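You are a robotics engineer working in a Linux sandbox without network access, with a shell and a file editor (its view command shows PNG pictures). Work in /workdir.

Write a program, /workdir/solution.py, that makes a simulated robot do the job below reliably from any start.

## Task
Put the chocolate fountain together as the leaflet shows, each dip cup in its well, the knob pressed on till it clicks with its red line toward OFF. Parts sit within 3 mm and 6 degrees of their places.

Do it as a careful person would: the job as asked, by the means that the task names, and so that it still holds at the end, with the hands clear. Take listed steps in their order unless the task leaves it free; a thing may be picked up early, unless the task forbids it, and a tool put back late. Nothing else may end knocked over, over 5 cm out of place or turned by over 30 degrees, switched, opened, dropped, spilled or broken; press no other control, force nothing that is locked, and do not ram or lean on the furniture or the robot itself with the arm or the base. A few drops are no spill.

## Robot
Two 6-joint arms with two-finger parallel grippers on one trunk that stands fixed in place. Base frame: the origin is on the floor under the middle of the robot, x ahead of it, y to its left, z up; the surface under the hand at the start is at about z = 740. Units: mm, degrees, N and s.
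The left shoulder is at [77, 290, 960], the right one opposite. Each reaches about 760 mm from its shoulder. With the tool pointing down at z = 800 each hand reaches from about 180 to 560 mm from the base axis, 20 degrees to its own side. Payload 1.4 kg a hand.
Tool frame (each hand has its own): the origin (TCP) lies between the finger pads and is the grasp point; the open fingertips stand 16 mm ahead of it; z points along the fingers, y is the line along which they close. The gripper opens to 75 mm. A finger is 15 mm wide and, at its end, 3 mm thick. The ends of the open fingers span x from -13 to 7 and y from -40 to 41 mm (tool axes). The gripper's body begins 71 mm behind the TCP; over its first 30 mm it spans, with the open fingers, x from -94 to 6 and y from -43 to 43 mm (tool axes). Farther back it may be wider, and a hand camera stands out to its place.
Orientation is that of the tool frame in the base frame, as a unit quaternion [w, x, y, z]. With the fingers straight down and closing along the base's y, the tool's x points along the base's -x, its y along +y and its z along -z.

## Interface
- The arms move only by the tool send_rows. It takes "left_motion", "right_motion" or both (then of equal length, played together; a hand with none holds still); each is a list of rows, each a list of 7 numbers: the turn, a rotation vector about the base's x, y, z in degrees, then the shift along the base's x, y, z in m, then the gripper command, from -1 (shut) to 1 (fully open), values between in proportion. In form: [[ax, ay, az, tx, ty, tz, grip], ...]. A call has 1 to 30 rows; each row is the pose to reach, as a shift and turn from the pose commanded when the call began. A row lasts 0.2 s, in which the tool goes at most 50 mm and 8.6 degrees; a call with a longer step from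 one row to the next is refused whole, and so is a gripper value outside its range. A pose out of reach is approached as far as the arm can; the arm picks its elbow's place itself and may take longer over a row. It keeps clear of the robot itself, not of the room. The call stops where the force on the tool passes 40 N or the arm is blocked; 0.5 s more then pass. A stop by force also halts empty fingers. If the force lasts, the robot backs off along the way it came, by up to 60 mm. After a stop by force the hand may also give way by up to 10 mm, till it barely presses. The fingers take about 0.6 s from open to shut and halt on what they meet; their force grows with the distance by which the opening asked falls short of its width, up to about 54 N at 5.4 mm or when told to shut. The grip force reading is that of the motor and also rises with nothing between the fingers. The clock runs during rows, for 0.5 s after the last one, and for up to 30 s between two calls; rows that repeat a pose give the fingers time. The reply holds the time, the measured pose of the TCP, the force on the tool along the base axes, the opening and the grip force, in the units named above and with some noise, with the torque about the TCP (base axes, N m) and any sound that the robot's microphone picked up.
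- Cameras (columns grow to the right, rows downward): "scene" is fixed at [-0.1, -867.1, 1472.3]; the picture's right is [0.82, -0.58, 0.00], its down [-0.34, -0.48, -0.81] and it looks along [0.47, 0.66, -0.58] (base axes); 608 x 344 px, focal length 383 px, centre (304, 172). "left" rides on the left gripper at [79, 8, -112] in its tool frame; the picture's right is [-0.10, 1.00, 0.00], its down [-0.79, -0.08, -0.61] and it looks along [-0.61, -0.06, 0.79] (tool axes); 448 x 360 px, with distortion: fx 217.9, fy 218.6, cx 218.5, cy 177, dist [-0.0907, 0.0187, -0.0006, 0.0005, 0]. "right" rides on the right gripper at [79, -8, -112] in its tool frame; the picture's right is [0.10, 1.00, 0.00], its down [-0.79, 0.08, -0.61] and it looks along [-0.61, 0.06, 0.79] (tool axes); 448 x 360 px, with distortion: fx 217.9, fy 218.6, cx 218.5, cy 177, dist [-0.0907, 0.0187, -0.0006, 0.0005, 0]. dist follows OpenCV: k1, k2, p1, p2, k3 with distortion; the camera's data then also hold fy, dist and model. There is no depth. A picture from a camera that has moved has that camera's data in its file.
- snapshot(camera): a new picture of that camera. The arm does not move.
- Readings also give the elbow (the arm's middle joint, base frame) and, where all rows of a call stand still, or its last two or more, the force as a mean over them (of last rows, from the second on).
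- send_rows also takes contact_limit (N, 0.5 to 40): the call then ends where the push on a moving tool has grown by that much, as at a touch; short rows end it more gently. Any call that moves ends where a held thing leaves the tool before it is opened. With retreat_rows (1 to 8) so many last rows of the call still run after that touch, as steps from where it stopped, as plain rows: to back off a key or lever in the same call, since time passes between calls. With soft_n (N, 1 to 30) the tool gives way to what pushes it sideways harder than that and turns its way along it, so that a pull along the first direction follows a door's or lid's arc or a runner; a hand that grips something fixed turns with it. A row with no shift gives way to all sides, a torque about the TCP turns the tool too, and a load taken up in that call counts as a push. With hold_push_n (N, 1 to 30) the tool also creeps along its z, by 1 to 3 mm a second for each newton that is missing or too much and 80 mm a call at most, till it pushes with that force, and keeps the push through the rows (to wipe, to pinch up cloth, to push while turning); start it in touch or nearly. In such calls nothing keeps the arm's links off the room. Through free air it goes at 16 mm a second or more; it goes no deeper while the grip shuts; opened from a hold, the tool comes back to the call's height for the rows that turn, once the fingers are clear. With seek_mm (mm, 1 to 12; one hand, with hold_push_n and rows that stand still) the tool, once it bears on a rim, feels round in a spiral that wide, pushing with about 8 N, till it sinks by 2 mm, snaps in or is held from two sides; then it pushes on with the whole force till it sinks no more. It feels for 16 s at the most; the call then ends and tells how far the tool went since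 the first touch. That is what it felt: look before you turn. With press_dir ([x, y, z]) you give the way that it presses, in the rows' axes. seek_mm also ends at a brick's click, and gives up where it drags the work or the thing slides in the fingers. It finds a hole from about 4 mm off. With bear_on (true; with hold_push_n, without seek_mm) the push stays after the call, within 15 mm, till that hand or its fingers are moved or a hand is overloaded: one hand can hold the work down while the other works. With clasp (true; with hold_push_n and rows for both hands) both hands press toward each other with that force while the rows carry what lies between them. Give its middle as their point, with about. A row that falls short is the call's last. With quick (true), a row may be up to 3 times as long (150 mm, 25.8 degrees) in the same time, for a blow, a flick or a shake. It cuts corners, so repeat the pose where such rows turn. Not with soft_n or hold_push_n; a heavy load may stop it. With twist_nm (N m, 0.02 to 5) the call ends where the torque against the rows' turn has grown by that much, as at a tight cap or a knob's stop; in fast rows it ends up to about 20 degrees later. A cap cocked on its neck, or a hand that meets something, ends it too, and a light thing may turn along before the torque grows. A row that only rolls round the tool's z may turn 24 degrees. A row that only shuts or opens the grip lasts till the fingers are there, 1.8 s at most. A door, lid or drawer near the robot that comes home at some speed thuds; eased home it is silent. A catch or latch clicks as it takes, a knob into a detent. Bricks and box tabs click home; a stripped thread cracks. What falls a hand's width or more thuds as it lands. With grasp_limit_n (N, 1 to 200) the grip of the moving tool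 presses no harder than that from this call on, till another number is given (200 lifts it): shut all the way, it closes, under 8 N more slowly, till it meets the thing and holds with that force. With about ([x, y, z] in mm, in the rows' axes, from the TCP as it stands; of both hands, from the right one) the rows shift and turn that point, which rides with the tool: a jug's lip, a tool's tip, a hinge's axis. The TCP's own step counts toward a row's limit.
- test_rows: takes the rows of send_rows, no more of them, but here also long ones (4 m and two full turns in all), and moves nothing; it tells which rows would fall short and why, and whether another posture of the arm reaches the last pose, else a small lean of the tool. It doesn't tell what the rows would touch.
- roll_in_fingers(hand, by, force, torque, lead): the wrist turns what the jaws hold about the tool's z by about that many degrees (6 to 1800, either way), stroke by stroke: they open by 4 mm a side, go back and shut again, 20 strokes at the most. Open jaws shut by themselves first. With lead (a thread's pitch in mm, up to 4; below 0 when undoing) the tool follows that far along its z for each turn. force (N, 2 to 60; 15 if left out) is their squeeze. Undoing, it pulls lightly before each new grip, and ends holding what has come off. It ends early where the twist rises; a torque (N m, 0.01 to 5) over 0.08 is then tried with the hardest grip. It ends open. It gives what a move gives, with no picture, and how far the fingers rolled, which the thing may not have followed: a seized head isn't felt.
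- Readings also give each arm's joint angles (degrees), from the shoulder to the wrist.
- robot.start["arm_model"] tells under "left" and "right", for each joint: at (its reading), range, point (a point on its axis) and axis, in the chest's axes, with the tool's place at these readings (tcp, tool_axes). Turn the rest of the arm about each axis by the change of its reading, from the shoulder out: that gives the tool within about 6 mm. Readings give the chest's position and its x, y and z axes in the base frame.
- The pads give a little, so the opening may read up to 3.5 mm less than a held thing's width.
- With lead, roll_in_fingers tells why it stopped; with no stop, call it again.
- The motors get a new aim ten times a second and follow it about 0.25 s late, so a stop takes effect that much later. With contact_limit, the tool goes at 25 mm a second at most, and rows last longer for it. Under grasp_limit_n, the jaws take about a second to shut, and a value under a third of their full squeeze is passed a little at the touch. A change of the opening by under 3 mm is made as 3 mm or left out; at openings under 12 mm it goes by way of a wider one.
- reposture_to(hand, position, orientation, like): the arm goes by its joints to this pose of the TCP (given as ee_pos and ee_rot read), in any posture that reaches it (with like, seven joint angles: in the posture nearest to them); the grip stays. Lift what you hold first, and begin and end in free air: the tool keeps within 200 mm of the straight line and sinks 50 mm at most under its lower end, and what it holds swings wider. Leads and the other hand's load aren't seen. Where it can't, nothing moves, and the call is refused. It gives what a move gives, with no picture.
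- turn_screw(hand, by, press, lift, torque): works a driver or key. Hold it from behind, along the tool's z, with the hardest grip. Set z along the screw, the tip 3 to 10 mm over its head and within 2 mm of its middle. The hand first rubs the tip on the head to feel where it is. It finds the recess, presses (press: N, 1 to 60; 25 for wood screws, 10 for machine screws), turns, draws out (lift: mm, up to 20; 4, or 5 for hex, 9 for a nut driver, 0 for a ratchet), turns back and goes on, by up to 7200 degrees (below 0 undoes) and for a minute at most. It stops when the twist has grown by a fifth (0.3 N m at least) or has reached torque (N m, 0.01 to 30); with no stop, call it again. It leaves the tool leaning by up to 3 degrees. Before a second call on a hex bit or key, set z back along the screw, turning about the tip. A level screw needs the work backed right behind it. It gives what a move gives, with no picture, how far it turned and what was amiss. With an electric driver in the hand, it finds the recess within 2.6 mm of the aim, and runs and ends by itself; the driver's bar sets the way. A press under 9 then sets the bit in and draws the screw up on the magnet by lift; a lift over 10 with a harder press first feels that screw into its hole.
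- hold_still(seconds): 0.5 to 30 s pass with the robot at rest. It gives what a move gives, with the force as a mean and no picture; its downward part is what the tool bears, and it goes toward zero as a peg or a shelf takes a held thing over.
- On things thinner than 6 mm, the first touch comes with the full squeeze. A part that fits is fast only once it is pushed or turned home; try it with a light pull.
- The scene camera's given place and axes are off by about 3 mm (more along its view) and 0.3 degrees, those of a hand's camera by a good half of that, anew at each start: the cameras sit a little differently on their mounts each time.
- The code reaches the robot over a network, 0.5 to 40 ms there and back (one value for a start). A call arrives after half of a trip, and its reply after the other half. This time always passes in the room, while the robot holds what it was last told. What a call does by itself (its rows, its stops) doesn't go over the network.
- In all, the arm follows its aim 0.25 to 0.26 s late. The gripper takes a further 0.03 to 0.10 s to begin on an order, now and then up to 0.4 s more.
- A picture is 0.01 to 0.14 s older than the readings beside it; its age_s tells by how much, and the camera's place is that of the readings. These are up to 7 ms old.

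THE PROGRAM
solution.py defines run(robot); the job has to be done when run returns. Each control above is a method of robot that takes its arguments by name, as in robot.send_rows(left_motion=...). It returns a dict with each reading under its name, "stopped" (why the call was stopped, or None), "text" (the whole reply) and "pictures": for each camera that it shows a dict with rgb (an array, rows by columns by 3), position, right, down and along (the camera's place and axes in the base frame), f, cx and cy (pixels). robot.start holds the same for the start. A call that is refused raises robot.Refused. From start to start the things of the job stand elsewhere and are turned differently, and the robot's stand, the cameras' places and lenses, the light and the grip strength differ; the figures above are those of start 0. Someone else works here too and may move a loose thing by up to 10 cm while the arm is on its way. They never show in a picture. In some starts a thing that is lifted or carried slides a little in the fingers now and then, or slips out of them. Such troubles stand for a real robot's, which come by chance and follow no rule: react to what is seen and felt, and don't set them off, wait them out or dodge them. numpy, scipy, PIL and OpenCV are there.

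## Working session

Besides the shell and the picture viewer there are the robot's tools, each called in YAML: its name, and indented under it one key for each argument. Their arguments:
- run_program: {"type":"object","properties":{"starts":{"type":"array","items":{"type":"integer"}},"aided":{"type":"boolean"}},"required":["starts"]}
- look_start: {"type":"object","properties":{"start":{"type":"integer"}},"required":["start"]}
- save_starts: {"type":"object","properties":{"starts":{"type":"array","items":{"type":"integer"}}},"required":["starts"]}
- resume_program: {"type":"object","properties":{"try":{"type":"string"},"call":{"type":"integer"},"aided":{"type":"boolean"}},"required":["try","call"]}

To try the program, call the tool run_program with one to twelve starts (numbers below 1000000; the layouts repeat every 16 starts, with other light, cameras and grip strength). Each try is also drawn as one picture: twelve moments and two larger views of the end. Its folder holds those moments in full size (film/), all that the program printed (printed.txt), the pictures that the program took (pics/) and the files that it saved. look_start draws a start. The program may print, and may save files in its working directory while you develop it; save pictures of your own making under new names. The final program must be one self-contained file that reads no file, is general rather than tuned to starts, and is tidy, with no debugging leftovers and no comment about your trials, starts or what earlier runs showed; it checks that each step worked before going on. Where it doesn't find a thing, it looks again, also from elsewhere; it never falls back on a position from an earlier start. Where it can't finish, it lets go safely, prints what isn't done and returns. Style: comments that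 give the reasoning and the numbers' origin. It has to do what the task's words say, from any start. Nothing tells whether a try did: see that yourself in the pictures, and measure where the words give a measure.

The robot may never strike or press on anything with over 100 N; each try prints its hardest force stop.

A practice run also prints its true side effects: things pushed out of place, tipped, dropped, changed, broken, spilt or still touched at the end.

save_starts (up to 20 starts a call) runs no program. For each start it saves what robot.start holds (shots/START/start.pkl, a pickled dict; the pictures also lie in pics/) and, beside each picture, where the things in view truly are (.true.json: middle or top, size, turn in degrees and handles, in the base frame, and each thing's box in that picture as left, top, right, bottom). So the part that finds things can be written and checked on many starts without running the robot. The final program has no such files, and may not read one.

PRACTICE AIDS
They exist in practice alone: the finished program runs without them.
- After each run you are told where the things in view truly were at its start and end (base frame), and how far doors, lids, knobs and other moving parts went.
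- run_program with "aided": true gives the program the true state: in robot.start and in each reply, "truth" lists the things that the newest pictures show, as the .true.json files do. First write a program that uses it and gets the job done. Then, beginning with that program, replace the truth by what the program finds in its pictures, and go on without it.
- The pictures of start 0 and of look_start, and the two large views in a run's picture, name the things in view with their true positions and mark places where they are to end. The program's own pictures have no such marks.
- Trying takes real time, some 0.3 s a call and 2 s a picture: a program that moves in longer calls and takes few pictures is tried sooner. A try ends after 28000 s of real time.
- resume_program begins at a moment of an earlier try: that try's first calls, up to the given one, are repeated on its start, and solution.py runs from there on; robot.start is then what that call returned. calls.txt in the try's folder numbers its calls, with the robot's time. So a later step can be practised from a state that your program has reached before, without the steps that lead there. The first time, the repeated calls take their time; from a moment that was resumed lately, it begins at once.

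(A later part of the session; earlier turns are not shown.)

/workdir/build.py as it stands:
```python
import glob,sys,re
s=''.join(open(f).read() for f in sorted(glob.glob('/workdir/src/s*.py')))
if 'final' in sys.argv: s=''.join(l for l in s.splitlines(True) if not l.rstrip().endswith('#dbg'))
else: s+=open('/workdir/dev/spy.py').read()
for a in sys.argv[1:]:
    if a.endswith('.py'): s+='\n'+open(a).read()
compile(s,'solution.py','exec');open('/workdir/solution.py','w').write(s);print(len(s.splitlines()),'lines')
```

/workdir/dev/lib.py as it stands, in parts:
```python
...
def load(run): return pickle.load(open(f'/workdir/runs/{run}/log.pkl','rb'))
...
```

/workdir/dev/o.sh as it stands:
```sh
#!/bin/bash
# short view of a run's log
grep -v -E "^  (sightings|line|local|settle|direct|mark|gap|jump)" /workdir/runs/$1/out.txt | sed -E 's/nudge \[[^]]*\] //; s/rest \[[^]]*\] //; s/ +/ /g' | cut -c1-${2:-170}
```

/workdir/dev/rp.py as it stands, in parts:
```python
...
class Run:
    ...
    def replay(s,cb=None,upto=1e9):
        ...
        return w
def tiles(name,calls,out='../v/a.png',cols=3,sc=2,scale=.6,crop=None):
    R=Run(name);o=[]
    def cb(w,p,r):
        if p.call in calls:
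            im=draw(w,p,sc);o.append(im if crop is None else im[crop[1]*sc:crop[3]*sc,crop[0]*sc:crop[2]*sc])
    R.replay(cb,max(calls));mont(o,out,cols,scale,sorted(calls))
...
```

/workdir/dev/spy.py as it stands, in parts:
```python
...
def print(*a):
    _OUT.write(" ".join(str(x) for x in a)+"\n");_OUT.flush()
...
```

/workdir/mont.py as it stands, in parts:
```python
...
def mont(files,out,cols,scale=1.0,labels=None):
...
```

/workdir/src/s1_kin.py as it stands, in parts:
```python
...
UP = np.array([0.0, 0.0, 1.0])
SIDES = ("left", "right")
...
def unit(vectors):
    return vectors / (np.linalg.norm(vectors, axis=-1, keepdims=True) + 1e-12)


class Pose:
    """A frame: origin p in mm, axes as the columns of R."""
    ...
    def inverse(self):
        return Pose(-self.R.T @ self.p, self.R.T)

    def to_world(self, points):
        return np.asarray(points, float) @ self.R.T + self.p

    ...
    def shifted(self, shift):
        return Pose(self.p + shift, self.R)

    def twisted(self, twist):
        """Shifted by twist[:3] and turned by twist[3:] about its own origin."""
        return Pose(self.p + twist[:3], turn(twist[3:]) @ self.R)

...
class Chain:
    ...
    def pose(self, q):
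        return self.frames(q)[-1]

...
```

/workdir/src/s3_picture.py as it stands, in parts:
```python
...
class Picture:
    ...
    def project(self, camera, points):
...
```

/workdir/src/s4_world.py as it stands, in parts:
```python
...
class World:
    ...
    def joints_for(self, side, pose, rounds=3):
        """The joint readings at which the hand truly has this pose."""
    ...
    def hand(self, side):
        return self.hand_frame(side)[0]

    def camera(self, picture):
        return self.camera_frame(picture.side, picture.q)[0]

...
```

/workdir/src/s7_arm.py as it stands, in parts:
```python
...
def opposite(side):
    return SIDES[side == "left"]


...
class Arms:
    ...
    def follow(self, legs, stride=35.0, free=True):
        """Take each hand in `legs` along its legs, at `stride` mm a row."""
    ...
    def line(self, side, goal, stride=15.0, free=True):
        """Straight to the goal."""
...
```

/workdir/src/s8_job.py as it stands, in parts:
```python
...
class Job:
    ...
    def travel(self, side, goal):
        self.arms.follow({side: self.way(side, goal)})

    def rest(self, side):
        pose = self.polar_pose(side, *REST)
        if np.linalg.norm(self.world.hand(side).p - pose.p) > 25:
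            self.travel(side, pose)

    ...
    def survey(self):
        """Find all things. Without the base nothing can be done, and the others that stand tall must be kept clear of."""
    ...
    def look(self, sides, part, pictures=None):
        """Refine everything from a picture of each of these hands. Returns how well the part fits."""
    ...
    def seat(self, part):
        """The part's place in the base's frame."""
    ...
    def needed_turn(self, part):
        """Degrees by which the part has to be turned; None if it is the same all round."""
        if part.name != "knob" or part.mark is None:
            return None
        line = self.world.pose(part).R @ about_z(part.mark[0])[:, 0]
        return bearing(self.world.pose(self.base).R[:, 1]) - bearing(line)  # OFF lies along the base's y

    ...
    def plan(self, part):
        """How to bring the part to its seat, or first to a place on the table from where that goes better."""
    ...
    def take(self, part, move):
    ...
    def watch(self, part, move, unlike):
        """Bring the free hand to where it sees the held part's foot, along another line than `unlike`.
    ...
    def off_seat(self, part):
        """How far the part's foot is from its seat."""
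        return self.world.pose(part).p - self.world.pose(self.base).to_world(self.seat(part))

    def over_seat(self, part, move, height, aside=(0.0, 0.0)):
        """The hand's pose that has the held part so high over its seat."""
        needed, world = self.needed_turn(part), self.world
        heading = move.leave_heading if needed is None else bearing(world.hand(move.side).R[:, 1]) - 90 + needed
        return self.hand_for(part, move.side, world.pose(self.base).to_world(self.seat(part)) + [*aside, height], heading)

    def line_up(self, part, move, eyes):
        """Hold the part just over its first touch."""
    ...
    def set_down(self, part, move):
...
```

```bash
cd /workdir; for s in 42 35 40; do echo == $s; dev/o.sh 030_start$s | grep -B1 -E "^RESULT" | grep -v "^--" | sed -E 's/^ #[0-9]+ .*\| knob//' | paste - - | cut -c1-200; done; dev/o.sh 030_start42 | sed -n '/^ start/,/^RESULT 1/p' | head -50
```

```text
== 42
 0.91/32 seat [ 1.9 -0. 10.8] lean 0.5 | err [ 1.1 -0.5 -0. ] tilt 1 yaw 2 	RESULT 0 -1 [ 1.9 0.1 10.8]
 0.98/33 seat [ 0.6 -1.3 7. ] lean 0.3 | err [ 0.7 -1. 0.2] tilt 1 yaw 2 	RESULT 1 4 [ 0.7 -1.3 7. ]
 0.95/33 seat [ 0.1 -0.4 7.6] lean 0.6 | err [ 0.1 -0. 0.8] tilt 2 yaw 2 	RESULT 2 3 [ 0.1 -0.4 7.6]
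 0.96/32 seat [ 0.6 -1.1 7. ] lean 0.4 | err [ 0.7 -0.8 0.2] tilt 2 yaw 2 	RESULT 3 4 [ 0.7 -1. 7. ]
 1.00/33 seat [ 1.5 -0.4 10.5] lean 0.5 | err [ 0.7 -0.9 0.7] tilt 1 yaw 3 	RESULT 4 -1 [ 1.5 -0.3 10.5]
 1.00/33 seat [ 1.2 -0.2 10.6] lean 0.8 | err [ 0.4 -0.8 0.8] tilt 1 yaw 4 	RESULT 5 seek 19 [ 1.2 -0.1 10.6]
 0.99/32 seat [ 7.5 -1. 11.6] lean 3.6 | err [ 0.4 -0.5 0.7] tilt 5 yaw 3 	RESULT 6 seek 19 [ 7.6 -0.4 11.6]
== 35
 0.95/37 seat [ 0.6 -0.3 4.9] lean 0.7 | err [ 0.8 -1. 0.1] tilt 1 yaw 1 	RESULT 0 4 [ 0.6 -0.4 4.9]
 0.92/36 seat [-0.5 0.3 7.9] lean 0.5 | err [ 0.6 -0.3 1.1] tilt 1 yaw 1 	RESULT 1 5 [-0.4 0.3 7.9]
 0.93/35 seat [ 0.3 -0.5 6. ] lean 0.7 | err [ 0.4 -0.1 0.2] tilt 1 yaw 2 	RESULT 2 2 [ 0.3 -0.5 6. ]
 0.99/36 seat [-0.4 0.3 7.4] lean 0.5 | err [ 0.6 -0.2 0.6] tilt 1 yaw 2 	RESULT 3 5 [-0.4 0.3 7.4]
 0.96/36 seat [-0.6 0.6 5.8] lean 0.5 | err [0.5 0. 1. ] tilt 2 yaw 2 	RESULT 4 5 [-0.5 0.6 5.8]
 0.84/36 seat [0.6 0.3 1.8] lean 0.2 | err [ 0.8 -0.2 1. ] tilt 0 yaw 3 	RESULT 5 seek 21 [0.7 0.3 1.8]
 0.87/37 seat [0.4 0.5 1.8] lean 5.1 | err [ 0.7 -0.2 1. ] tilt 5 yaw 1 	RESULT 6 seek 20 [0.4 0.5 1.8]
== 40
 0.85/34 seat [-0.8 -0.5 6.8] lean 0.1 | err [-0.8 -0.4 1. ] tilt 1 yaw 0 	RESULT 0 4 [-0.8 -0.5 6.8]
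 0.90/33 seat [ 5. -2.9 11.6] lean 0.2 | err [-0. 0.2 0.8] tilt 0 yaw 0 	RESULT 1 -1 [ 5. -3. 11.6]
 0.84/33 seat [ 6. -3.6 11.6] lean 0.7 | err [-0.2 -0.5 0.8] tilt 0 yaw 0 	RESULT 2 -1 [ 5.9 -3.7 11.6]
 0.84/33 seat [-0.3 -0.4 7.7] lean 0.3 | err [-0.4 -0.3 0.9] tilt 1 yaw 0 	RESULT 3 4 [-0.3 -0.4 7.7]
 0.79/34 seat [ 6.4 -3.4 11.5] lean 0.6 | err [-0.7 -0.3 0.7] tilt 1 yaw 0 	RESULT 4 -1 [ 6.4 -3.6 11.5]
 0.87/35 seat [0.9 0.3 1.9] lean 1.3 | err [0.7 0.6 1.1] tilt 1 yaw -1 	RESULT 5 seek 19 [0.9 0.3 1.9]
 0.88/34 seat [0.7 0.2 1.7] lean 4.7 | err [0.3 0.9 0.9] tilt 4 yaw -1 	RESULT 6 seek 19 [0.7 0.2 1.7]
 start [-3.7 -3.5 10.3] [-1.3, -0.1, 3.4]
 s 0 [-2.3 1.8 10.5] [-1.0, -2.9, 2.4]
 s 1 [-1.7 -1.9 10.3] [-3.2, -0.6, 2.7]
 s 2 [-1.6 1.6 10.4] [-2.2, -3.9, 2.5]
 s 3 [ 0.4 -1.7 10.4] [-3.2, -1.4, 2.8]
 s 4 [ 0.3 1.2 10.6] [-1.2, -1.9, 2.8]
 s 5 [ 0.4 -2. 10.5] [-3.4, -1.1, 2.2]
 s 6 [ 0.5 0.9 10.4] [0.7, -0.7, 1.9]
 s 7 [ 0.5 -2.3 10.4] [-8.3, -7.5, 0.7]
 s 8 [ 1. 0.3 10.2] [-6.3, -8.7, 2.7]
 s 9 [ 1.2 -3. 10.4] [-3.6, -1.8, 2.1]
 s 10 [ 1.2 -0. 10.3] [0.6, -0.6, 3.3]
 s 11 [ 1.1 -3.3 10.4] [-5.3, -2.9, 2.6]
 s 12 [ 1. -0. 9.8] [-6.9, -8.1, 3.1]
 s 13 [ 1.3 -3.1 10.3] [-4.2, -3.9, 2.9]
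 s 14 [ 1.2 -0.4 10.3] [0.5, -0.4, 3.3]
 s 15 [ 1.1 -3. 10.3] [-2.4, -1.7, 3.0]
 #55 l0.83 r0.79 base 0.86 | knob 0.91/32 seat [ 1.9 -0. 10.8] lean 0.5 | err [ 1.1 -0.5 -0. ] tilt 1 yaw 2 
RESULT 0 -1 [ 1.9 0.1 10.8]
 #58 r0.87 base 0.89 | knob 1.00/23 seat [ 1.1 -0.1 24. ] lean 0.3 | err [0.3 0.3 0.2] tilt 1 yaw 2 
 #61 l0.83 r0.84 base 0.88 | knob 0.97/33 seat [-0.5 -1.4 14.5] lean 0.1 | err [ 0.8 -0.1 0.7] tilt 1 yaw 2 
 start [-3.3 -3.7 10.4] [-0.7, -0.3, 3.9]
 s 0 [-2.7 2.1 10.8] [-2.6, -2.3, 1.4]
 s 1 [-1.4 -2.7 10.9] [-3.3, -2.3, 1.9]
 s 2 [-1.3 1.6 10.9] [0.0, -1.0, 1.0]
 s 3 [-0. -2.8 7.1] [5.2, 4.6, -0.4]
 #69 l0.83 r0.87 base 0.89 | knob 0.98/33 seat [ 0.6 -1.3 7. ] lean 0.3 | err [ 0.7 -1. 0.2] tilt 1 yaw 2 
RESULT 1 4 [ 0.7 -1.3 7. ]
 start [-4.3 -3.7 10.6] [-5.7, -5.3, 4.7]
 s 0 [-3.3 2.4 10.7] [-4.1, -4.7, 3.1]
 s 1 [-1.2 -2.4 10.7] [-3.2, -2.1, 1.9]
 s 2 [-0.3 0.5 7.7] [1.0, -1.0, 1.6]
 #82 l0.83 r0.86 base 0.88 | knob 0.95/33 seat [ 0.1 -0.4 7.6] lean 0.6 | err [ 0.1 -0. 0.8] tilt 2 yaw 2 
RESULT 2 3 [ 0.1 -0.4 7.6]
 #85 r0.87 base 0.87 | knob 1.00/23 seat [ 0.4 0.8 26.4] lean 0.3 | err [0.4 0.2 0.6] tilt 2 yaw 2 
 #88 l0.85 r0.87 base 0.89 | knob 1.00/32 seat [ 0.7 0.9 16. ] lean 0.3 | err [ 0.7 -0.7 0.2] tilt 2 yaw 2 
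 start [-4.6 -2.8 10.5] [-2.0, -1.1, 2.7]
 s 0 [-3.8 2. 10.8] [-2.2, -2.8, 2.1]
 s 1 [-1.3 -2.5 11. ] [0.0, 1.1, 1.9]
 s 2 [-0.5 1.8 9.3] [0.6, -0.5, 1.2]
 s 3 [-0.3 -1.7 6.8] [-1.9, -0.2, 0.0]
 #96 l0.83 r0.86 base 0.88 | knob 0.96/32 seat [ 0.6 -1.1 7. ] lean 0.4 | err [ 0.7 -0.8 0.2] tilt 2 yaw 2 
RESULT 3 4 [ 0.7 -1. 7. ]
 #99 r0.85 base 0.88 | knob 1.00/23 seat [-0.7 -2.9 24. ] lean 0.1 | err [0.7 0.4 0.2] tilt 2 yaw 2 
 #102 l0.85 r0.85 base 0.89 | knob 1.00/32 seat [ 0.9 0.2 15.7] lean 0.0 | err [ 1. -0.4 0.9] tilt 2 yaw 2 
 start [-2.2 -3.5 10.4] [-2.0, -1.3, 2.5]
 s 0 [-1.7 2. 10.6] [-2.1, -2.0, 2.7]
 s 1 [-0.4 -1.7 10.2] [-3.4, -2.3, 3.5]
 s 2 [-0.1 1.3 10.7] [-0.4, -2.1, 3.0]
 s 3 [ 0.4 -1.8 10.5] [-2.1, -0.1, 3.3]
```

```bash
cd /workdir/dev; cat > z4.py <<'E'
from rp import *
R=Run(sys.argv[1]);calls=[int(a) for a in sys.argv[2:]];o=[]
def cb(w,p,r):
    if p.call in calls:
        c=p.project(w.camera(p),w.pose(w['base']).to_world([-67,0,38]));h=22
        x0,y0=int(c[0]-h),int(c[1]-h);im=cv2.resize((255*(p.rgb[y0:y0+2*h,x0:x0+2*h,::-1]/255.)**.7).astype(np.uint8),None,fx=9,fy=9,interpolation=cv2.INTER_CUBIC)[::-1,::-1].copy()
        o.append((p.call,im))
R.replay(cb,max(calls));mont([x[1] for x in o],'../v/a.png',3,1,[x[0] for x in o])
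E
python3 z4.py 030_start42 30 32 33 54 55 68; ../dev/o.sh 030_start40 | sed -n '/^RESULT 0/,/^RESULT 2/p' | grep -E "^ (s|start)" | cut -c1-32 | paste - - - -;  ../dev/o.sh 030_start42 | sed -n '/^RESULT 3/,/^RESULT 4/p' | grep -E "^ (s|start)" | cut -c1-32 | paste - - - -
```

```text
 start [-4. -3.8 11.6] [-0.7, 0.	 s 0 [-3.8 -1.3 11.5] [-2.3, -1.	 s 1 [-1.2 -4.1 12. ] [-0.6, 0.1	 s 2 [ 0.4 -0.9 11.4] [-7.9, 2.9
 s 3 [ 0.4 -3.3 11.8] [-2.1, 2.7	 s 4 [ 1.4 0.8 11.8] [-2.9, 0.4,	 s 5 [ 1.6 -3.3 11.8] [-3.8, 3.8	 s 6 [ 2.2 0.1 11.7] [-2.4, 0.0,
 s 7 [ 2. -2.8 11.5] [-2.9, 2.9,	 s 8 [ 3.7 0.6 11.9] [0.4, -1.7,	 s 9 [ 3.7 -2.2 11.7] [-2.4, 2.4	 s 10 [ 3.5 0.6 11.7] [-0.2, -1.
 s 11 [ 4.1 -2.1 11.8] [-1.3, 3.	 s 12 [ 4.9 0.6 11.7] [-3.0, 0.7	 s 13 [ 4.7 -2.2 11.5] [-1.5, 2.	 s 14 [ 5.1 0.5 11.7] [-2.8, -0.
 s 15 [ 5.3 -2.2 11.1] [-7.3, 4.	 start [-2.7 -3.6 11.2] [-1.3, 1	 s 0 [-2.8 -1.4 11.1] [-2.0, 0.2	 s 1 [-1.2 -4.1 11.2] [-3.3, 2.8
 s 2 [-0.5 -1.1 11.3] [-2.4, -0.	 s 3 [ 0.6 -4.3 11.8] [-2.6, 2.9	 s 4 [ 1.4 -1.6 11.5] [-2.4, 0.3	 s 5 [ 1.5 -3.8 11.5] [-1.3, 1.7
 s 6 [ 2.8 -0.6 11.3] [-2.1, 0.1	 s 7 [ 2.6 -3.2 11.5] [-3.4, 3.4	 s 8 [ 3.8 0.1 11.5] [-2.2, 1.4,	 s 9 [ 3.9 -2.6 11.2] [-3.3, 2.2
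 s 10 [ 4.6 0.8 11.4] [-1.7, -2.	 s 11 [ 4.8 -1.7 11.5] [-0.4, 1.	 s 12 [ 5.1 1.1 11.5] [-2.4, -1.	 s 13 [ 5.5 -2.6 11.4] [-2.0, 1.
 s 14 [ 6.3 0.3 11.6] [-3.2, -0.	 s 15 [ 6.6 -2.2 11.6] [-1.0, 1.		
 start [-2.2 -3.5 10.4] [-2.0, -	 s 0 [-1.7 2. 10.6] [-2.1, -2.0,	 s 1 [-0.4 -1.7 10.2] [-3.4, -2.	 s 2 [-0.1 1.3 10.7] [-0.4, -2.1
 s 3 [ 0.4 -1.8 10.5] [-2.1, -0.	 s 4 [ 0.2 1.4 10.3] [0.2, -1.7,	 s 5 [ 0.7 -2.6 10.1] [-2.7, -0.	 s 6 [ 0.7 0.5 10.4] [0.7, -0.7,
 s 7 [ 0.8 -2.6 10.5] [-1.7, -1.	 s 8 [ 0.6 0.3 10.2] [0.7, -2.2,	 s 9 [ 1.2 -2.3 10.6] [4.0, 5.5,	 s 10 [ 0.8 0.4 10.2] [-0.5, -0.
 s 11 [ 1. -2.9 10.7] [0.2, 2.4,	 s 12 [ 0.5 0.4 10.1] [-6.0, -5.	 s 13 [ 0.7 -2.8 10.2] [-4.0, -1	 s 14 [ 0.8 0.1 10.1] [-0.7, -0.
 s 15 [ 0.7 -2.6 10.1] [-2.9, -3			
```

View /workdir/v/a.png

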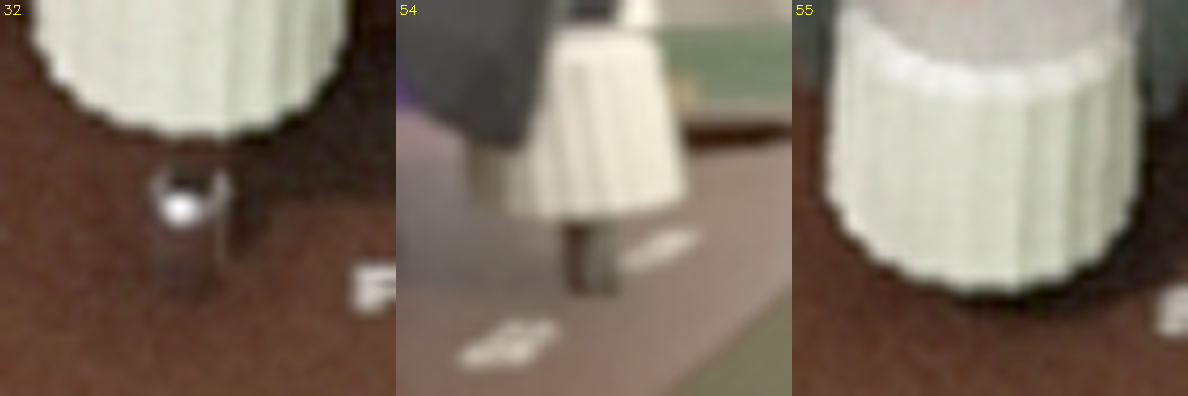

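```bash
cd /workdir; cat > dev/e14.py <<'E'
def raster(job,knob,move,press=8,pitch=.6,half=5.5,begin=-5.,wig=5,yaw0=0):
    w,arms,side=job.world,job.arms,move.side;depth=11
    r=unit((w.pose(knob).p-arms.chains[side].foot)[:2]);t=np.array([-r[1],r[0]]);rt=lambda:np.r_[job.off_seat(knob)[:2]@r,job.off_seat(knob)[:2]@t,job.off_seat(knob)[2],job.needed_turn(knob)%360-360*(job.needed_turn(knob)%360>180)]
    P0=job.over_seat(knob,move,0);C=Pose(w.pose(job.base).to_world(job.seat(knob)));L=C.inverse()@P0
    def at(i,h=depth-press):
        a=(begin+pitch*i/8)*r+half*t*(abs(i%16-8)/4-1);return C.twisted(np.r_[a,h,0,0,yaw0+wig*np.sin(i*np.pi/3)])@L
    arms.line(side,at(0,depth+4));arms.line(side,at(0),5.,free=False);print('   start',rt(),arms.reply[side+'_force'])
    for k in range(14):
        if job.off_seat(knob)[2]<depth-3:return k
        Q=[w.joints_for(side,at(i)) for i in range(8*k,8*k+9)];w.q[side]=Q[0];arms.follow({side:[Q[1:]]},1.4,False)
        print('   s',k,rt(),arms.reply[side+'_force'])
    return -1
def _run(robot):
    job=Job(robot);job.survey();w,arms=job.world,job.arms;knob=w['knob']
    for _ in range(4):
        try:
            move=job.plan(knob);job.rest(opposite(move.side));job.take(knob,move)
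            if move.stop_over is None:break
            job.set_down(knob,move)
        except Unable as e:print('UNABLE',e)
    side=move.side
    job.travel(side,job.over_seat(knob,move,26));job.look([side],knob)
    job.watch(knob,move,w.hand(side).R[:,2]-w.hand(side).R[:,0]);job.look(SIDES,knob)
    for k,(y,p) in enumerate([(0,8),(3,8),(-3,8),(-6,8),(6,8),(0,11),(3,11),(-3,11),(0,6)]):
        job.line_up(knob,move,SIDES)
        res=raster(job,knob,move,press=p,yaw0=y)
        job.look(SIDES,knob);print('RESULT',y,p,':',res)
        if arms.clicked:break
        arms.line(side,w.hand(side).shifted((24-job.off_seat(knob)[2])*UP),8.,free=False);arms.line(side,job.over_seat(knob,move,24));job.look([side],knob)
E
python3 build.py dev/e14.py; dev/o.sh 030_start38 | sed -n '/^ direct\|^ plan/,$p' | head -20; dev/o.sh 029_start38 | sed -n '/^knob [0-9][0-9]/,$p' | head -32 | cut -c1-160
```

```text
2003 lines
 plan 84.1 left [ 41.9 261.6 -4.4] None
 JUMP
 #21 l0.74 base 0.08 | knob 0.94/36 seat [245.6 149.1 -26.5] lean 0.0 | err [14.5 30. -0.3] tilt 0 yaw -95 [('base', 0.08)]
 #23 l0.68 base 0.24 | knob 0.77/35 seat [245.3 149.2 -26.5] lean 0.0 | err [14.2 30. -0.3] tilt 0 yaw -95 [('base', 0.24)]
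 #27 l0.70 base 0.07 | knob 0.89/22 seat [246.8 146.3 -4.7] lean 0.4 | err [13.7 29.2 0.5] tilt 1 yaw -94 [('base', 0.07), ('yellow cup', 0.31)]
 #30 l0.25 base 0.20 | knob 0.66/18 seat [-0.8 0.2 26.9] lean 0.4 | err [ 6.6 22.9 -0.9] tilt 1 yaw 0 [('base', 0.2)]
 watch 27 [ 680.8 -124.5 844.7] [ 0.1 1. -0.1] [ 1.4 -0.1 -0.1]
 JUMP
 #33 l0.24 r0.54 base 0.33 | knob 0.57/36 seat [-1.5 0.2 26.5] lean 0.4 | err [ 5.9 23.8 -1.3] tilt 1 yaw 0 [('base', 0.33)]
 JUMP
 #36 l0.24 r0.59 base 0.38 | knob 0.76/17 seat [17. -2.2 17.7] lean 0.2 | err [24.4 23.5 0.9] tilt 0 yaw 0 
Traceback (most recent call last):
 File "solution.py", line 1969, in run
 try:_run(Spy(robot))
 ~~~~^^^^^^^^^^^^
 File "solution.py", line 1999, in _run
 job.line_up(knob,move,SIDES)
 ~~~~~~~~~~~^^^^^^^^^^^^^^^^^
 File "solution.py", line 1693, in line_up
 self.arms.line(move.side, self.over_seat(part, move, height))
knob 19.0
 plan 84.0 left [ 41.9 257.6 -4.3] None
 JUMP
 #21 l0.81 base 0.98 | knob 0.81/36 seat [246. 148.8 -26.5] lean 0.0 | err [ 3.4 1.8 -0.3] tilt 0 yaw -95 
 JUMP
 #23 l0.76 base 0.89 | knob 0.92/28 seat [245.1 149. -26.5] lean 0.0 | err [ 2.5 2.1 -0.3] tilt 0 yaw -95 
 JUMP
 #27 l0.75 base 0.74 | knob 0.77/22 seat [247.3 147.5 -4.2] lean 0.5 | err [2.6 0.7 1. ] tilt 0 yaw -93 
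 JUMP
 #30 l0.80 base 0.80 | knob 0.61/12 seat [ 3.1 4.8 23.2] lean 0.5 | err [0. 0.7 0.4] tilt 0 yaw 3 
 watch 26 [ 676.2 -128.2 841. ] [ 0.1 1. -0.1] [ 1.4 -0.1 -0.1]
 JUMP
 #33 l0.80 r0.83 base 0.82 | knob 0.65/21 seat [ 1.2 4.9 22.8] lean 0.5 | err [-1.9 0.8 -0. ] tilt 0 yaw 3 
 JUMP
 #36 l0.75 r0.82 base 0.79 | knob 0.88/7 seat [ 3.9 0.9 16.2] lean 0.6 | err [ 0.8 -0.2 2.4] tilt 0 yaw 4 
 JUMP
 JUMP
 #39 l0.75 r0.84 base 0.80 | knob 0.78/21 seat [-7. 2.3 14.9] lean 0.4 | err [-4.9 2. -0.9] tilt 1 yaw 4 
 JUMP
 #42 l0.73 r0.83 base 0.80 | knob 0.53/12 seat [-0.7 -2.8 12.3] lean 0.7 | err [-5.7 1.2 -1.5] tilt 1 yaw 4 
 dip [ 0. -0.] [ 0.8 0.3 13.6] [ 1.8 -0.9 7.5] [0.3, 0.3, 1.0]
 JUMP
 JUMP
 #47 l0.65 r0.86 base 0.78 | knob 0.87/13 seat [-9.6 2.9 11.4] lean 1.9 | err [-10.3 1.6 0.6] tilt 3 yaw 5 
 down [ 9.7 -2.5 11.4] [-15.1, 9.5, 2.1]
 JUMP
 #50 l0.67 r0.82 base 0.76 | knob 0.64/21 seat [-5.5 -1.1 11. ] lean 0.9 | err [-17.6 2. -0.8] tilt 1 yaw 5 
 #53 l0.70 r0.80 base 0.78 | knob 0.39/21 seat [-0.6 -0.4 13.6] lean 0.3 | err [-17.6 1.8 -1.2] tilt 1 yaw 5 
 dip [1.5 0.1] [ 2.2 -0. 16. ] [ 3.4 -1. 7.8] [1.9, -0.1, 0.8]
 #58 l0.70 r0.81 base 0.79 | knob 0.40/20 seat [-3.4 2.9 8.4] lean 0.8 | err [-17.3 3. -1.4] tilt 2 yaw 4 
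 down [ 3.6 -2.8 8.4] [-3.2, 3.3, 2.4]
 #61 l0.70 r0.80 base 0.79 | knob 0.37/21 seat [-0.9 0.1 13.3] lean 0.3 | err [-16.8 2.2 -1.5] tilt 2 yaw 5 
```

run_program:
  starts: [42,40]
  aided: true

```text
start 42: the program ran to its end; ended at 238 s after 171 calls; force stops 0; side effects: fountain knob is still touched; picture: runs/031_start42/film.png
truly, at the start (base frame, mm): fountain base middle [500.0, 19.0, 777.0], turned -86.0 degrees; fountain basin middle [371.0, 361.0, 769.0], turned 24.0 degrees; long tower sleeve middle [530.0, 226.0, 762.0], turned -98.0 degrees; large fountain tier middle [628.0, 413.0, 756.0], turned -172.0 degrees; short tower sleeve middle [604.0, 263.0, 755.0], turned -12.0 degrees; medium fountain tier middle [398.0, -227.0, 756.0], turned -140.0 degrees; short tower sleeve middle [331.0, 7.0, 755.0], turned -63.0 degrees; small fountain tier middle [362.0, -371.0, 756.0], turned 93.0 degrees; fountain auger middle [587.0, -293.0, 864.0], turned -88.0 degrees; fountain crown middle [352.0, 140.0, 753.0], turned -79.0 degrees; pink dip cup middle [732.0, -294.0, 763.0], turned -168.0 degrees; teal dip cup middle [506.0, -387.0, 763.0], turned 99.0 degrees; yellow dip cup middle [643.0, -393.0, 763.0], turned 79.0 degrees; purple dip cup middle [571.0, -195.0, 763.0], turned -88.0 degrees; control knob middle [343.0, -127.0, 749.0], turned -84.0 degrees; auger holder middle [587.0, -293.0, 770.0], turned -88.0 degrees
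truly, at the end (base frame, mm): fountain base middle [500.0, 19.0, 777.0], turned -86.0 degrees; fountain basin middle [371.0, 361.0, 769.0], turned 24.0 degrees; long tower sleeve middle [530.0, 226.0, 762.0], turned -98.0 degrees; large fountain tier middle [628.0, 413.0, 756.0], turned -172.0 degrees; short tower sleeve middle [604.0, 263.0, 755.0], turned -12.0 degrees; medium fountain tier middle [398.0, -227.0, 756.0], turned -140.0 degrees; short tower sleeve middle [331.0, 7.0, 755.0], turned -63.0 degrees; small fountain tier middle [362.0, -371.0, 756.0], turned 93.0 degrees; fountain auger middle [587.0, -293.0, 864.0], turned -88.0 degrees; fountain crown middle [352.0, 140.0, 753.0], turned -79.0 degrees; pink dip cup middle [732.0, -294.0, 763.0], turned -168.0 degrees; teal dip cup middle [506.0, -387.0, 763.0], turned 99.0 degrees; yellow dip cup middle [643.0, -393.0, 763.0], turned 79.0 degrees; purple dip cup middle [571.0, -195.0, 763.0], turned -88.0 degrees; control knob middle [434.0, 17.0, 800.0], turned -86.0 degrees; fountain leaflet middle [775.0, 19.0, 873.0], turned -84.0 degrees

start 40: the program ran to its end; ended at 298 s after 186 calls; force stops 0; side effects: fountain knob is still touched; picture: runs/031_start40/film.png
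truly, at the start (base frame, mm): fountain base middle [492.0, 100.0, 777.0], turned -91.0 degrees; fountain basin middle [404.0, 398.0, 769.0], turned -118.0 degrees; long tower sleeve middle [293.0, 108.0, 762.0], turned -96.0 degrees; large fountain tier middle [664.0, 353.0, 756.0], turned 10.0 degrees; short tower sleeve middle [536.0, 551.0, 755.0], turned 1.0 degrees; medium fountain tier middle [316.0, -119.0, 756.0], turned 68.0 degrees; short tower sleeve middle [299.0, 3.0, 755.0], turned -81.0 degrees; small fountain tier middle [340.0, -304.0, 756.0], turned 59.0 degrees; fountain auger middle [519.0, -242.0, 864.0], turned -90.0 degrees; fountain crown middle [338.0, 232.0, 753.0], turned 142.0 degrees; pink dip cup middle [438.0, -458.0, 763.0], turned 20.0 degrees; teal dip cup middle [672.0, -255.0, 763.0], turned -142.0 degrees; yellow dip cup middle [543.0, -372.0, 763.0], turned -130.0 degrees; purple dip cup middle [565.0, -121.0, 763.0], turned 80.0 degrees; control knob middle [359.0, 99.0, 749.0], turned -98.0 degrees; auger holder middle [519.0, -242.0, 770.0], turned -90.0 degrees
truly, at the end (base frame, mm): fountain base middle [492.0, 100.0, 777.0], turned -91.0 degrees; fountain basin middle [404.0, 398.0, 769.0], turned -118.0 degrees; large fountain tier middle [664.0, 353.0, 756.0], turned 10.0 degrees; short tower sleeve middle [536.0, 551.0, 755.0], turned 1.0 degrees; medium fountain tier middle [316.0, -119.0, 756.0], turned 68.0 degrees; small fountain tier middle [340.0, -304.0, 756.0], turned 59.0 degrees; fountain auger middle [519.0, -242.0, 864.0], turned -90.0 degrees; fountain crown middle [338.0, 232.0, 753.0], turned 142.0 degrees; pink dip cup middle [438.0, -458.0, 763.0], turned 20.0 degrees; teal dip cup middle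 [672.0, -255.0, 763.0], turned -142.0 degrees; yellow dip cup middle [543.0, -372.0, 763.0], turned -130.0 degrees; purple dip cup middle [565.0, -121.0, 763.0], turned 80.0 degrees; control knob middle [428.0, 102.0, 798.0], turned -92.0 degrees; auger holder middle [519.0, -242.0, 770.0], turned -90.0 degrees; fountain leaflet middle [773.0, 25.0, 873.0], turned -83.0 degrees
```

```bash
cd /workdir; for s in 42 40; do echo == $s; dev/o.sh 031_start$s | grep -B1 -E "^RESULT" | grep -v "^--" | sed -E 's/^ #[0-9]+ .*\| knob//' | paste - - | cut -c1-200; done
```

```text
== 42
 0.91/32 seat [ 0.4 -0.1 5.6] lean 1.3 | err [0.4 0.3 0.8] tilt 2 yaw -5 	RESULT 0 8 : 2
 0.94/34 seat [ 0.6 -1. 6. ] lean 1.3 | err [0.7 0.3 0.2] tilt 2 yaw 8 	RESULT 3 8 : 1
 0.98/32 seat [ 0.5 -0. 5.4] lean 1.3 | err [0.5 0.3 0.6] tilt 3 yaw -8 	RESULT -3 8 : 2
 1.00/33 seat [ 0.7 -1. 4. ] lean 1.3 | err [ 0.8 -0.8 0.2] tilt 3 yaw -1 	RESULT -6 8 : 1
 1.00/34 seat [ 0.3 -0. 5.7] lean 1.2 | err [0.3 0.4 0.9] tilt 3 yaw 2 	RESULT 6 8 : 2
 0.97/32 seat [ 8.4 3.5 11.5] lean 1.7 | err [1. 0.4 0.7] tilt 3 yaw -5 	RESULT 0 11 : -1
 0.92/33 seat [ 7.4 4.6 11.4] lean 1.5 | err [1. 0.4 0.6] tilt 3 yaw -2 	RESULT 3 11 : -1
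 1.00/32 seat [ 0.5 -0.2 3.8] lean 0.9 | err [0.5 0.2 0. ] tilt 3 yaw -8 	RESULT -3 11 : 2
 0.98/32 seat [0.3 0. 7.3] lean 1.0 | err [0.4 0.4 0.5] tilt 3 yaw -4 	RESULT 0 6 : 2
== 40
 0.87/30 seat [0.2 0.4 3.1] lean 1.2 | err [ 0.2 -0.3 0.3] tilt 2 yaw -6 	RESULT 0 8 : 2
 0.90/30 seat [0.3 0.4 3.2] lean 1.2 | err [ 0.3 -0.3 0.4] tilt 2 yaw -2 	RESULT 3 8 : 2
 0.81/31 seat [-0.1 0.5 3. ] lean 1.1 | err [-0.1 -0.2 1.2] tilt 2 yaw -9 	RESULT -3 8 : 2
 0.95/30 seat [-0.6 0. 6.8] lean 0.9 | err [0.3 0.1 1. ] tilt 2 yaw -2 	RESULT -6 8 : 1
 0.87/29 seat [ 8.2 -2.3 11.6] lean 1.3 | err [ 0.1 -0.1 0.8] tilt 2 yaw 1 	RESULT 6 8 : -1
 0.73/27 seat [11.1 -3.2 11.8] lean 1.8 | err [-0.1 -0. 1. ] tilt 1 yaw -6 	RESULT 0 11 : -1
 0.57/28 seat [10.3 -3.8 11.4] lean 1.6 | err [0. 0.3 0.6] tilt 1 yaw -3 	RESULT 3 11 : -1
 0.67/27 seat [10.7 -4.8 11.9] lean 1.9 | err [-0.6 0.4 1.1] tilt 1 yaw -9 	RESULT -3 11 : -1
 0.78/28 seat [-0.2 0.7 5.6] lean 0.9 | err [-0.2 -0.1 0.8] tilt 1 yaw -6 	RESULT 0 6 : 2
```

```bash
cd /workdir/dev; export OMP_NUM_THREADS=1 OPENBLAS_NUM_THREADS=1; python3 rp.py 029_start38 21 27 30 32 33 35 36 38 39; grep -A3 -B3 -E "^  #(21|23|27|30|33|36|39) " ../runs/029_start38/out.txt | grep -E "jump|#|settle" | cut -c1-150; python3 - <<'E'
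import pickle,numpy as np
L=pickle.load(open('/workdir/runs/029_start38/calls.pkl','rb'))
for i in (20,22,26,29,34,37,40): print(i,L[i][0],L[i][2].get('left_joint angles'),L[i][2].get('clock'))
E
```

```text
  jump? left 0.66 -> 0.81 of 562 [ 1.1  1.2 -0.3  0.1 -0.  -0.1]
  #21 l0.81 base 0.98 rest [ 1.2  1.  -0. ] | knob 0.81/36 nudge [3.6 5.4 0.  0.  0. ] seat [246.  148.8 -26.5] lean 0.0 | err [ 3.4  1.8 -0.3] tilt 0
  settle 1 [ 0.1 -1.   0.5] [-0.1  0.1  0.1]
  jump? base 0.72 -> 0.89 of 19 [ 0.8 -0.2 -0.  -0.  -0.   0. ]
  #23 l0.76 base 0.89 rest [0.5 0.4 0.1] | knob 0.92/28 nudge [3.8 5.3 0.  0.  0. ] seat [245.1 149.  -26.5] lean 0.0 | err [ 2.5  2.1 -0.3] tilt 0 ya
  settle 1 [-0.   0.8 -0.4] [-0.2  0.1 -0.1]
  jump? left 0.70 -> 0.74 of 432 [ 0.4 -1.   1.3  0.3  0.  -0.3]
  jump? base 0.45 -> 0.74 of 22 [-1.5  0.6 -0.  -0.  -0.  -0.3]
  #27 l0.75 base 0.74 rest [0.6 0.3 0.5] | knob 0.77/22 nudge [ 0.1  0.1  0.   0.  -0. ] seat [247.3 147.5  -4.2] lean 0.5 | err [2.6 0.7 1. ] tilt 0 
  jump? left 0.46 -> 0.80 of 153 [ 0.4 -2.4 -1.6 -0.1  0.3 -0.1]
  jump? knob 0.61 -> 0.42 of 12 [-0.2 -0.9  3.8  0.  -0.   0. ]
  #30 l0.80 base 0.80 rest [ 0.5 -2.4 -1.5] | knob 0.61/12 nudge [ 0.1  0.1 -0.   0.1 -0. ] seat [ 3.1  4.8 23.2] lean 0.5 | err [0.  0.7 0.4] tilt 0 
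  jump? left 0.64 -> 0.80 of 171 [-1.7  0.8 -0.5 -0.  -0.1  0.1]
  jump? knob 0.65 -> 0.70 of 21 [-1.2 -4.6 -1.4 -0.  -0.  -0. ]
  #33 l0.80 r0.83 base 0.82 rest [ 0. -0. -0.] | knob 0.65/21 nudge [-0.2 -1.4 -0.4  0.1 -0. ] seat [ 1.2  4.9 22.8] lean 0.5 | err [-1.9  0.8 -0. ] t
  jump? left 0.74 -> 0.77 of 124 [ 1.  -1.  -0.2  0.   0.3  0.1]
  jump? knob 0.61 -> 0.88 of 10 [ 0.6  2.5  3.  -0.   0.  -0. ]
  #36 l0.75 r0.82 base 0.79 rest [ 0. -0. -0.] | knob 0.88/7 nudge [ 0.3  1.   2.5  0.1 -0. ] seat [ 3.9  0.9 16.2] lean 0.6 | err [ 0.8 -0.2  2.4] ti
  jump? left 0.49 -> 0.68 of 124 [-1.7 -0.8 -1.5  0.1 -0.4 -0. ]
  jump? knob 0.42 -> 0.78 of 12 [-1.4 -6.1 -4.2  0.3 -0.1  0. ]
  #39 l0.75 r0.84 base 0.80 rest [ 0. -0. -0.] | knob 0.78/21 nudge [-1.2 -5.1 -1.4  0.5 -0.1] seat [-7.   2.3 14.9] lean 0.4 | err [-4.9  2.  -0.9] t
  jump? left 0.63 -> 0.73 of 134 [-0.4  2.7  1.4 -0.3  0.3  0.1]
  jump? knob 0.53 -> 0.70 of 12 [-0.7 -3.6 -1.1  0.1 -0.1  0. ]
20 send_rows [42.9, 48.5, 0.0, 71.3, 36.8, 54.8, -48.2] 39.6
22 send_rows [47.4, 60.5, 0.0, 68.2, 25.0, 56.4, -43.6] 42.6
26 send_rows [47.2, 58.3, 0.0, 66.9, 28.8, 56.6, -43.4] 46.4
29 send_rows [31.1, 75.0, 0.0, 29.8, 36.5, 106.5, 23.2] 57.5
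34 send_rows [30.9, 74.2, 0.0, 33.6, 33.7, 106.8, 23.7] 66.2
37 send_rows [30.7, 74.5, 0.0, 33.2, 32.8, 106.9, 23.2] 68.0
40 send_rows [30.9, 71.5, 0.0, 39.1, 30.6, 107.1, 23.3] 70.4
```

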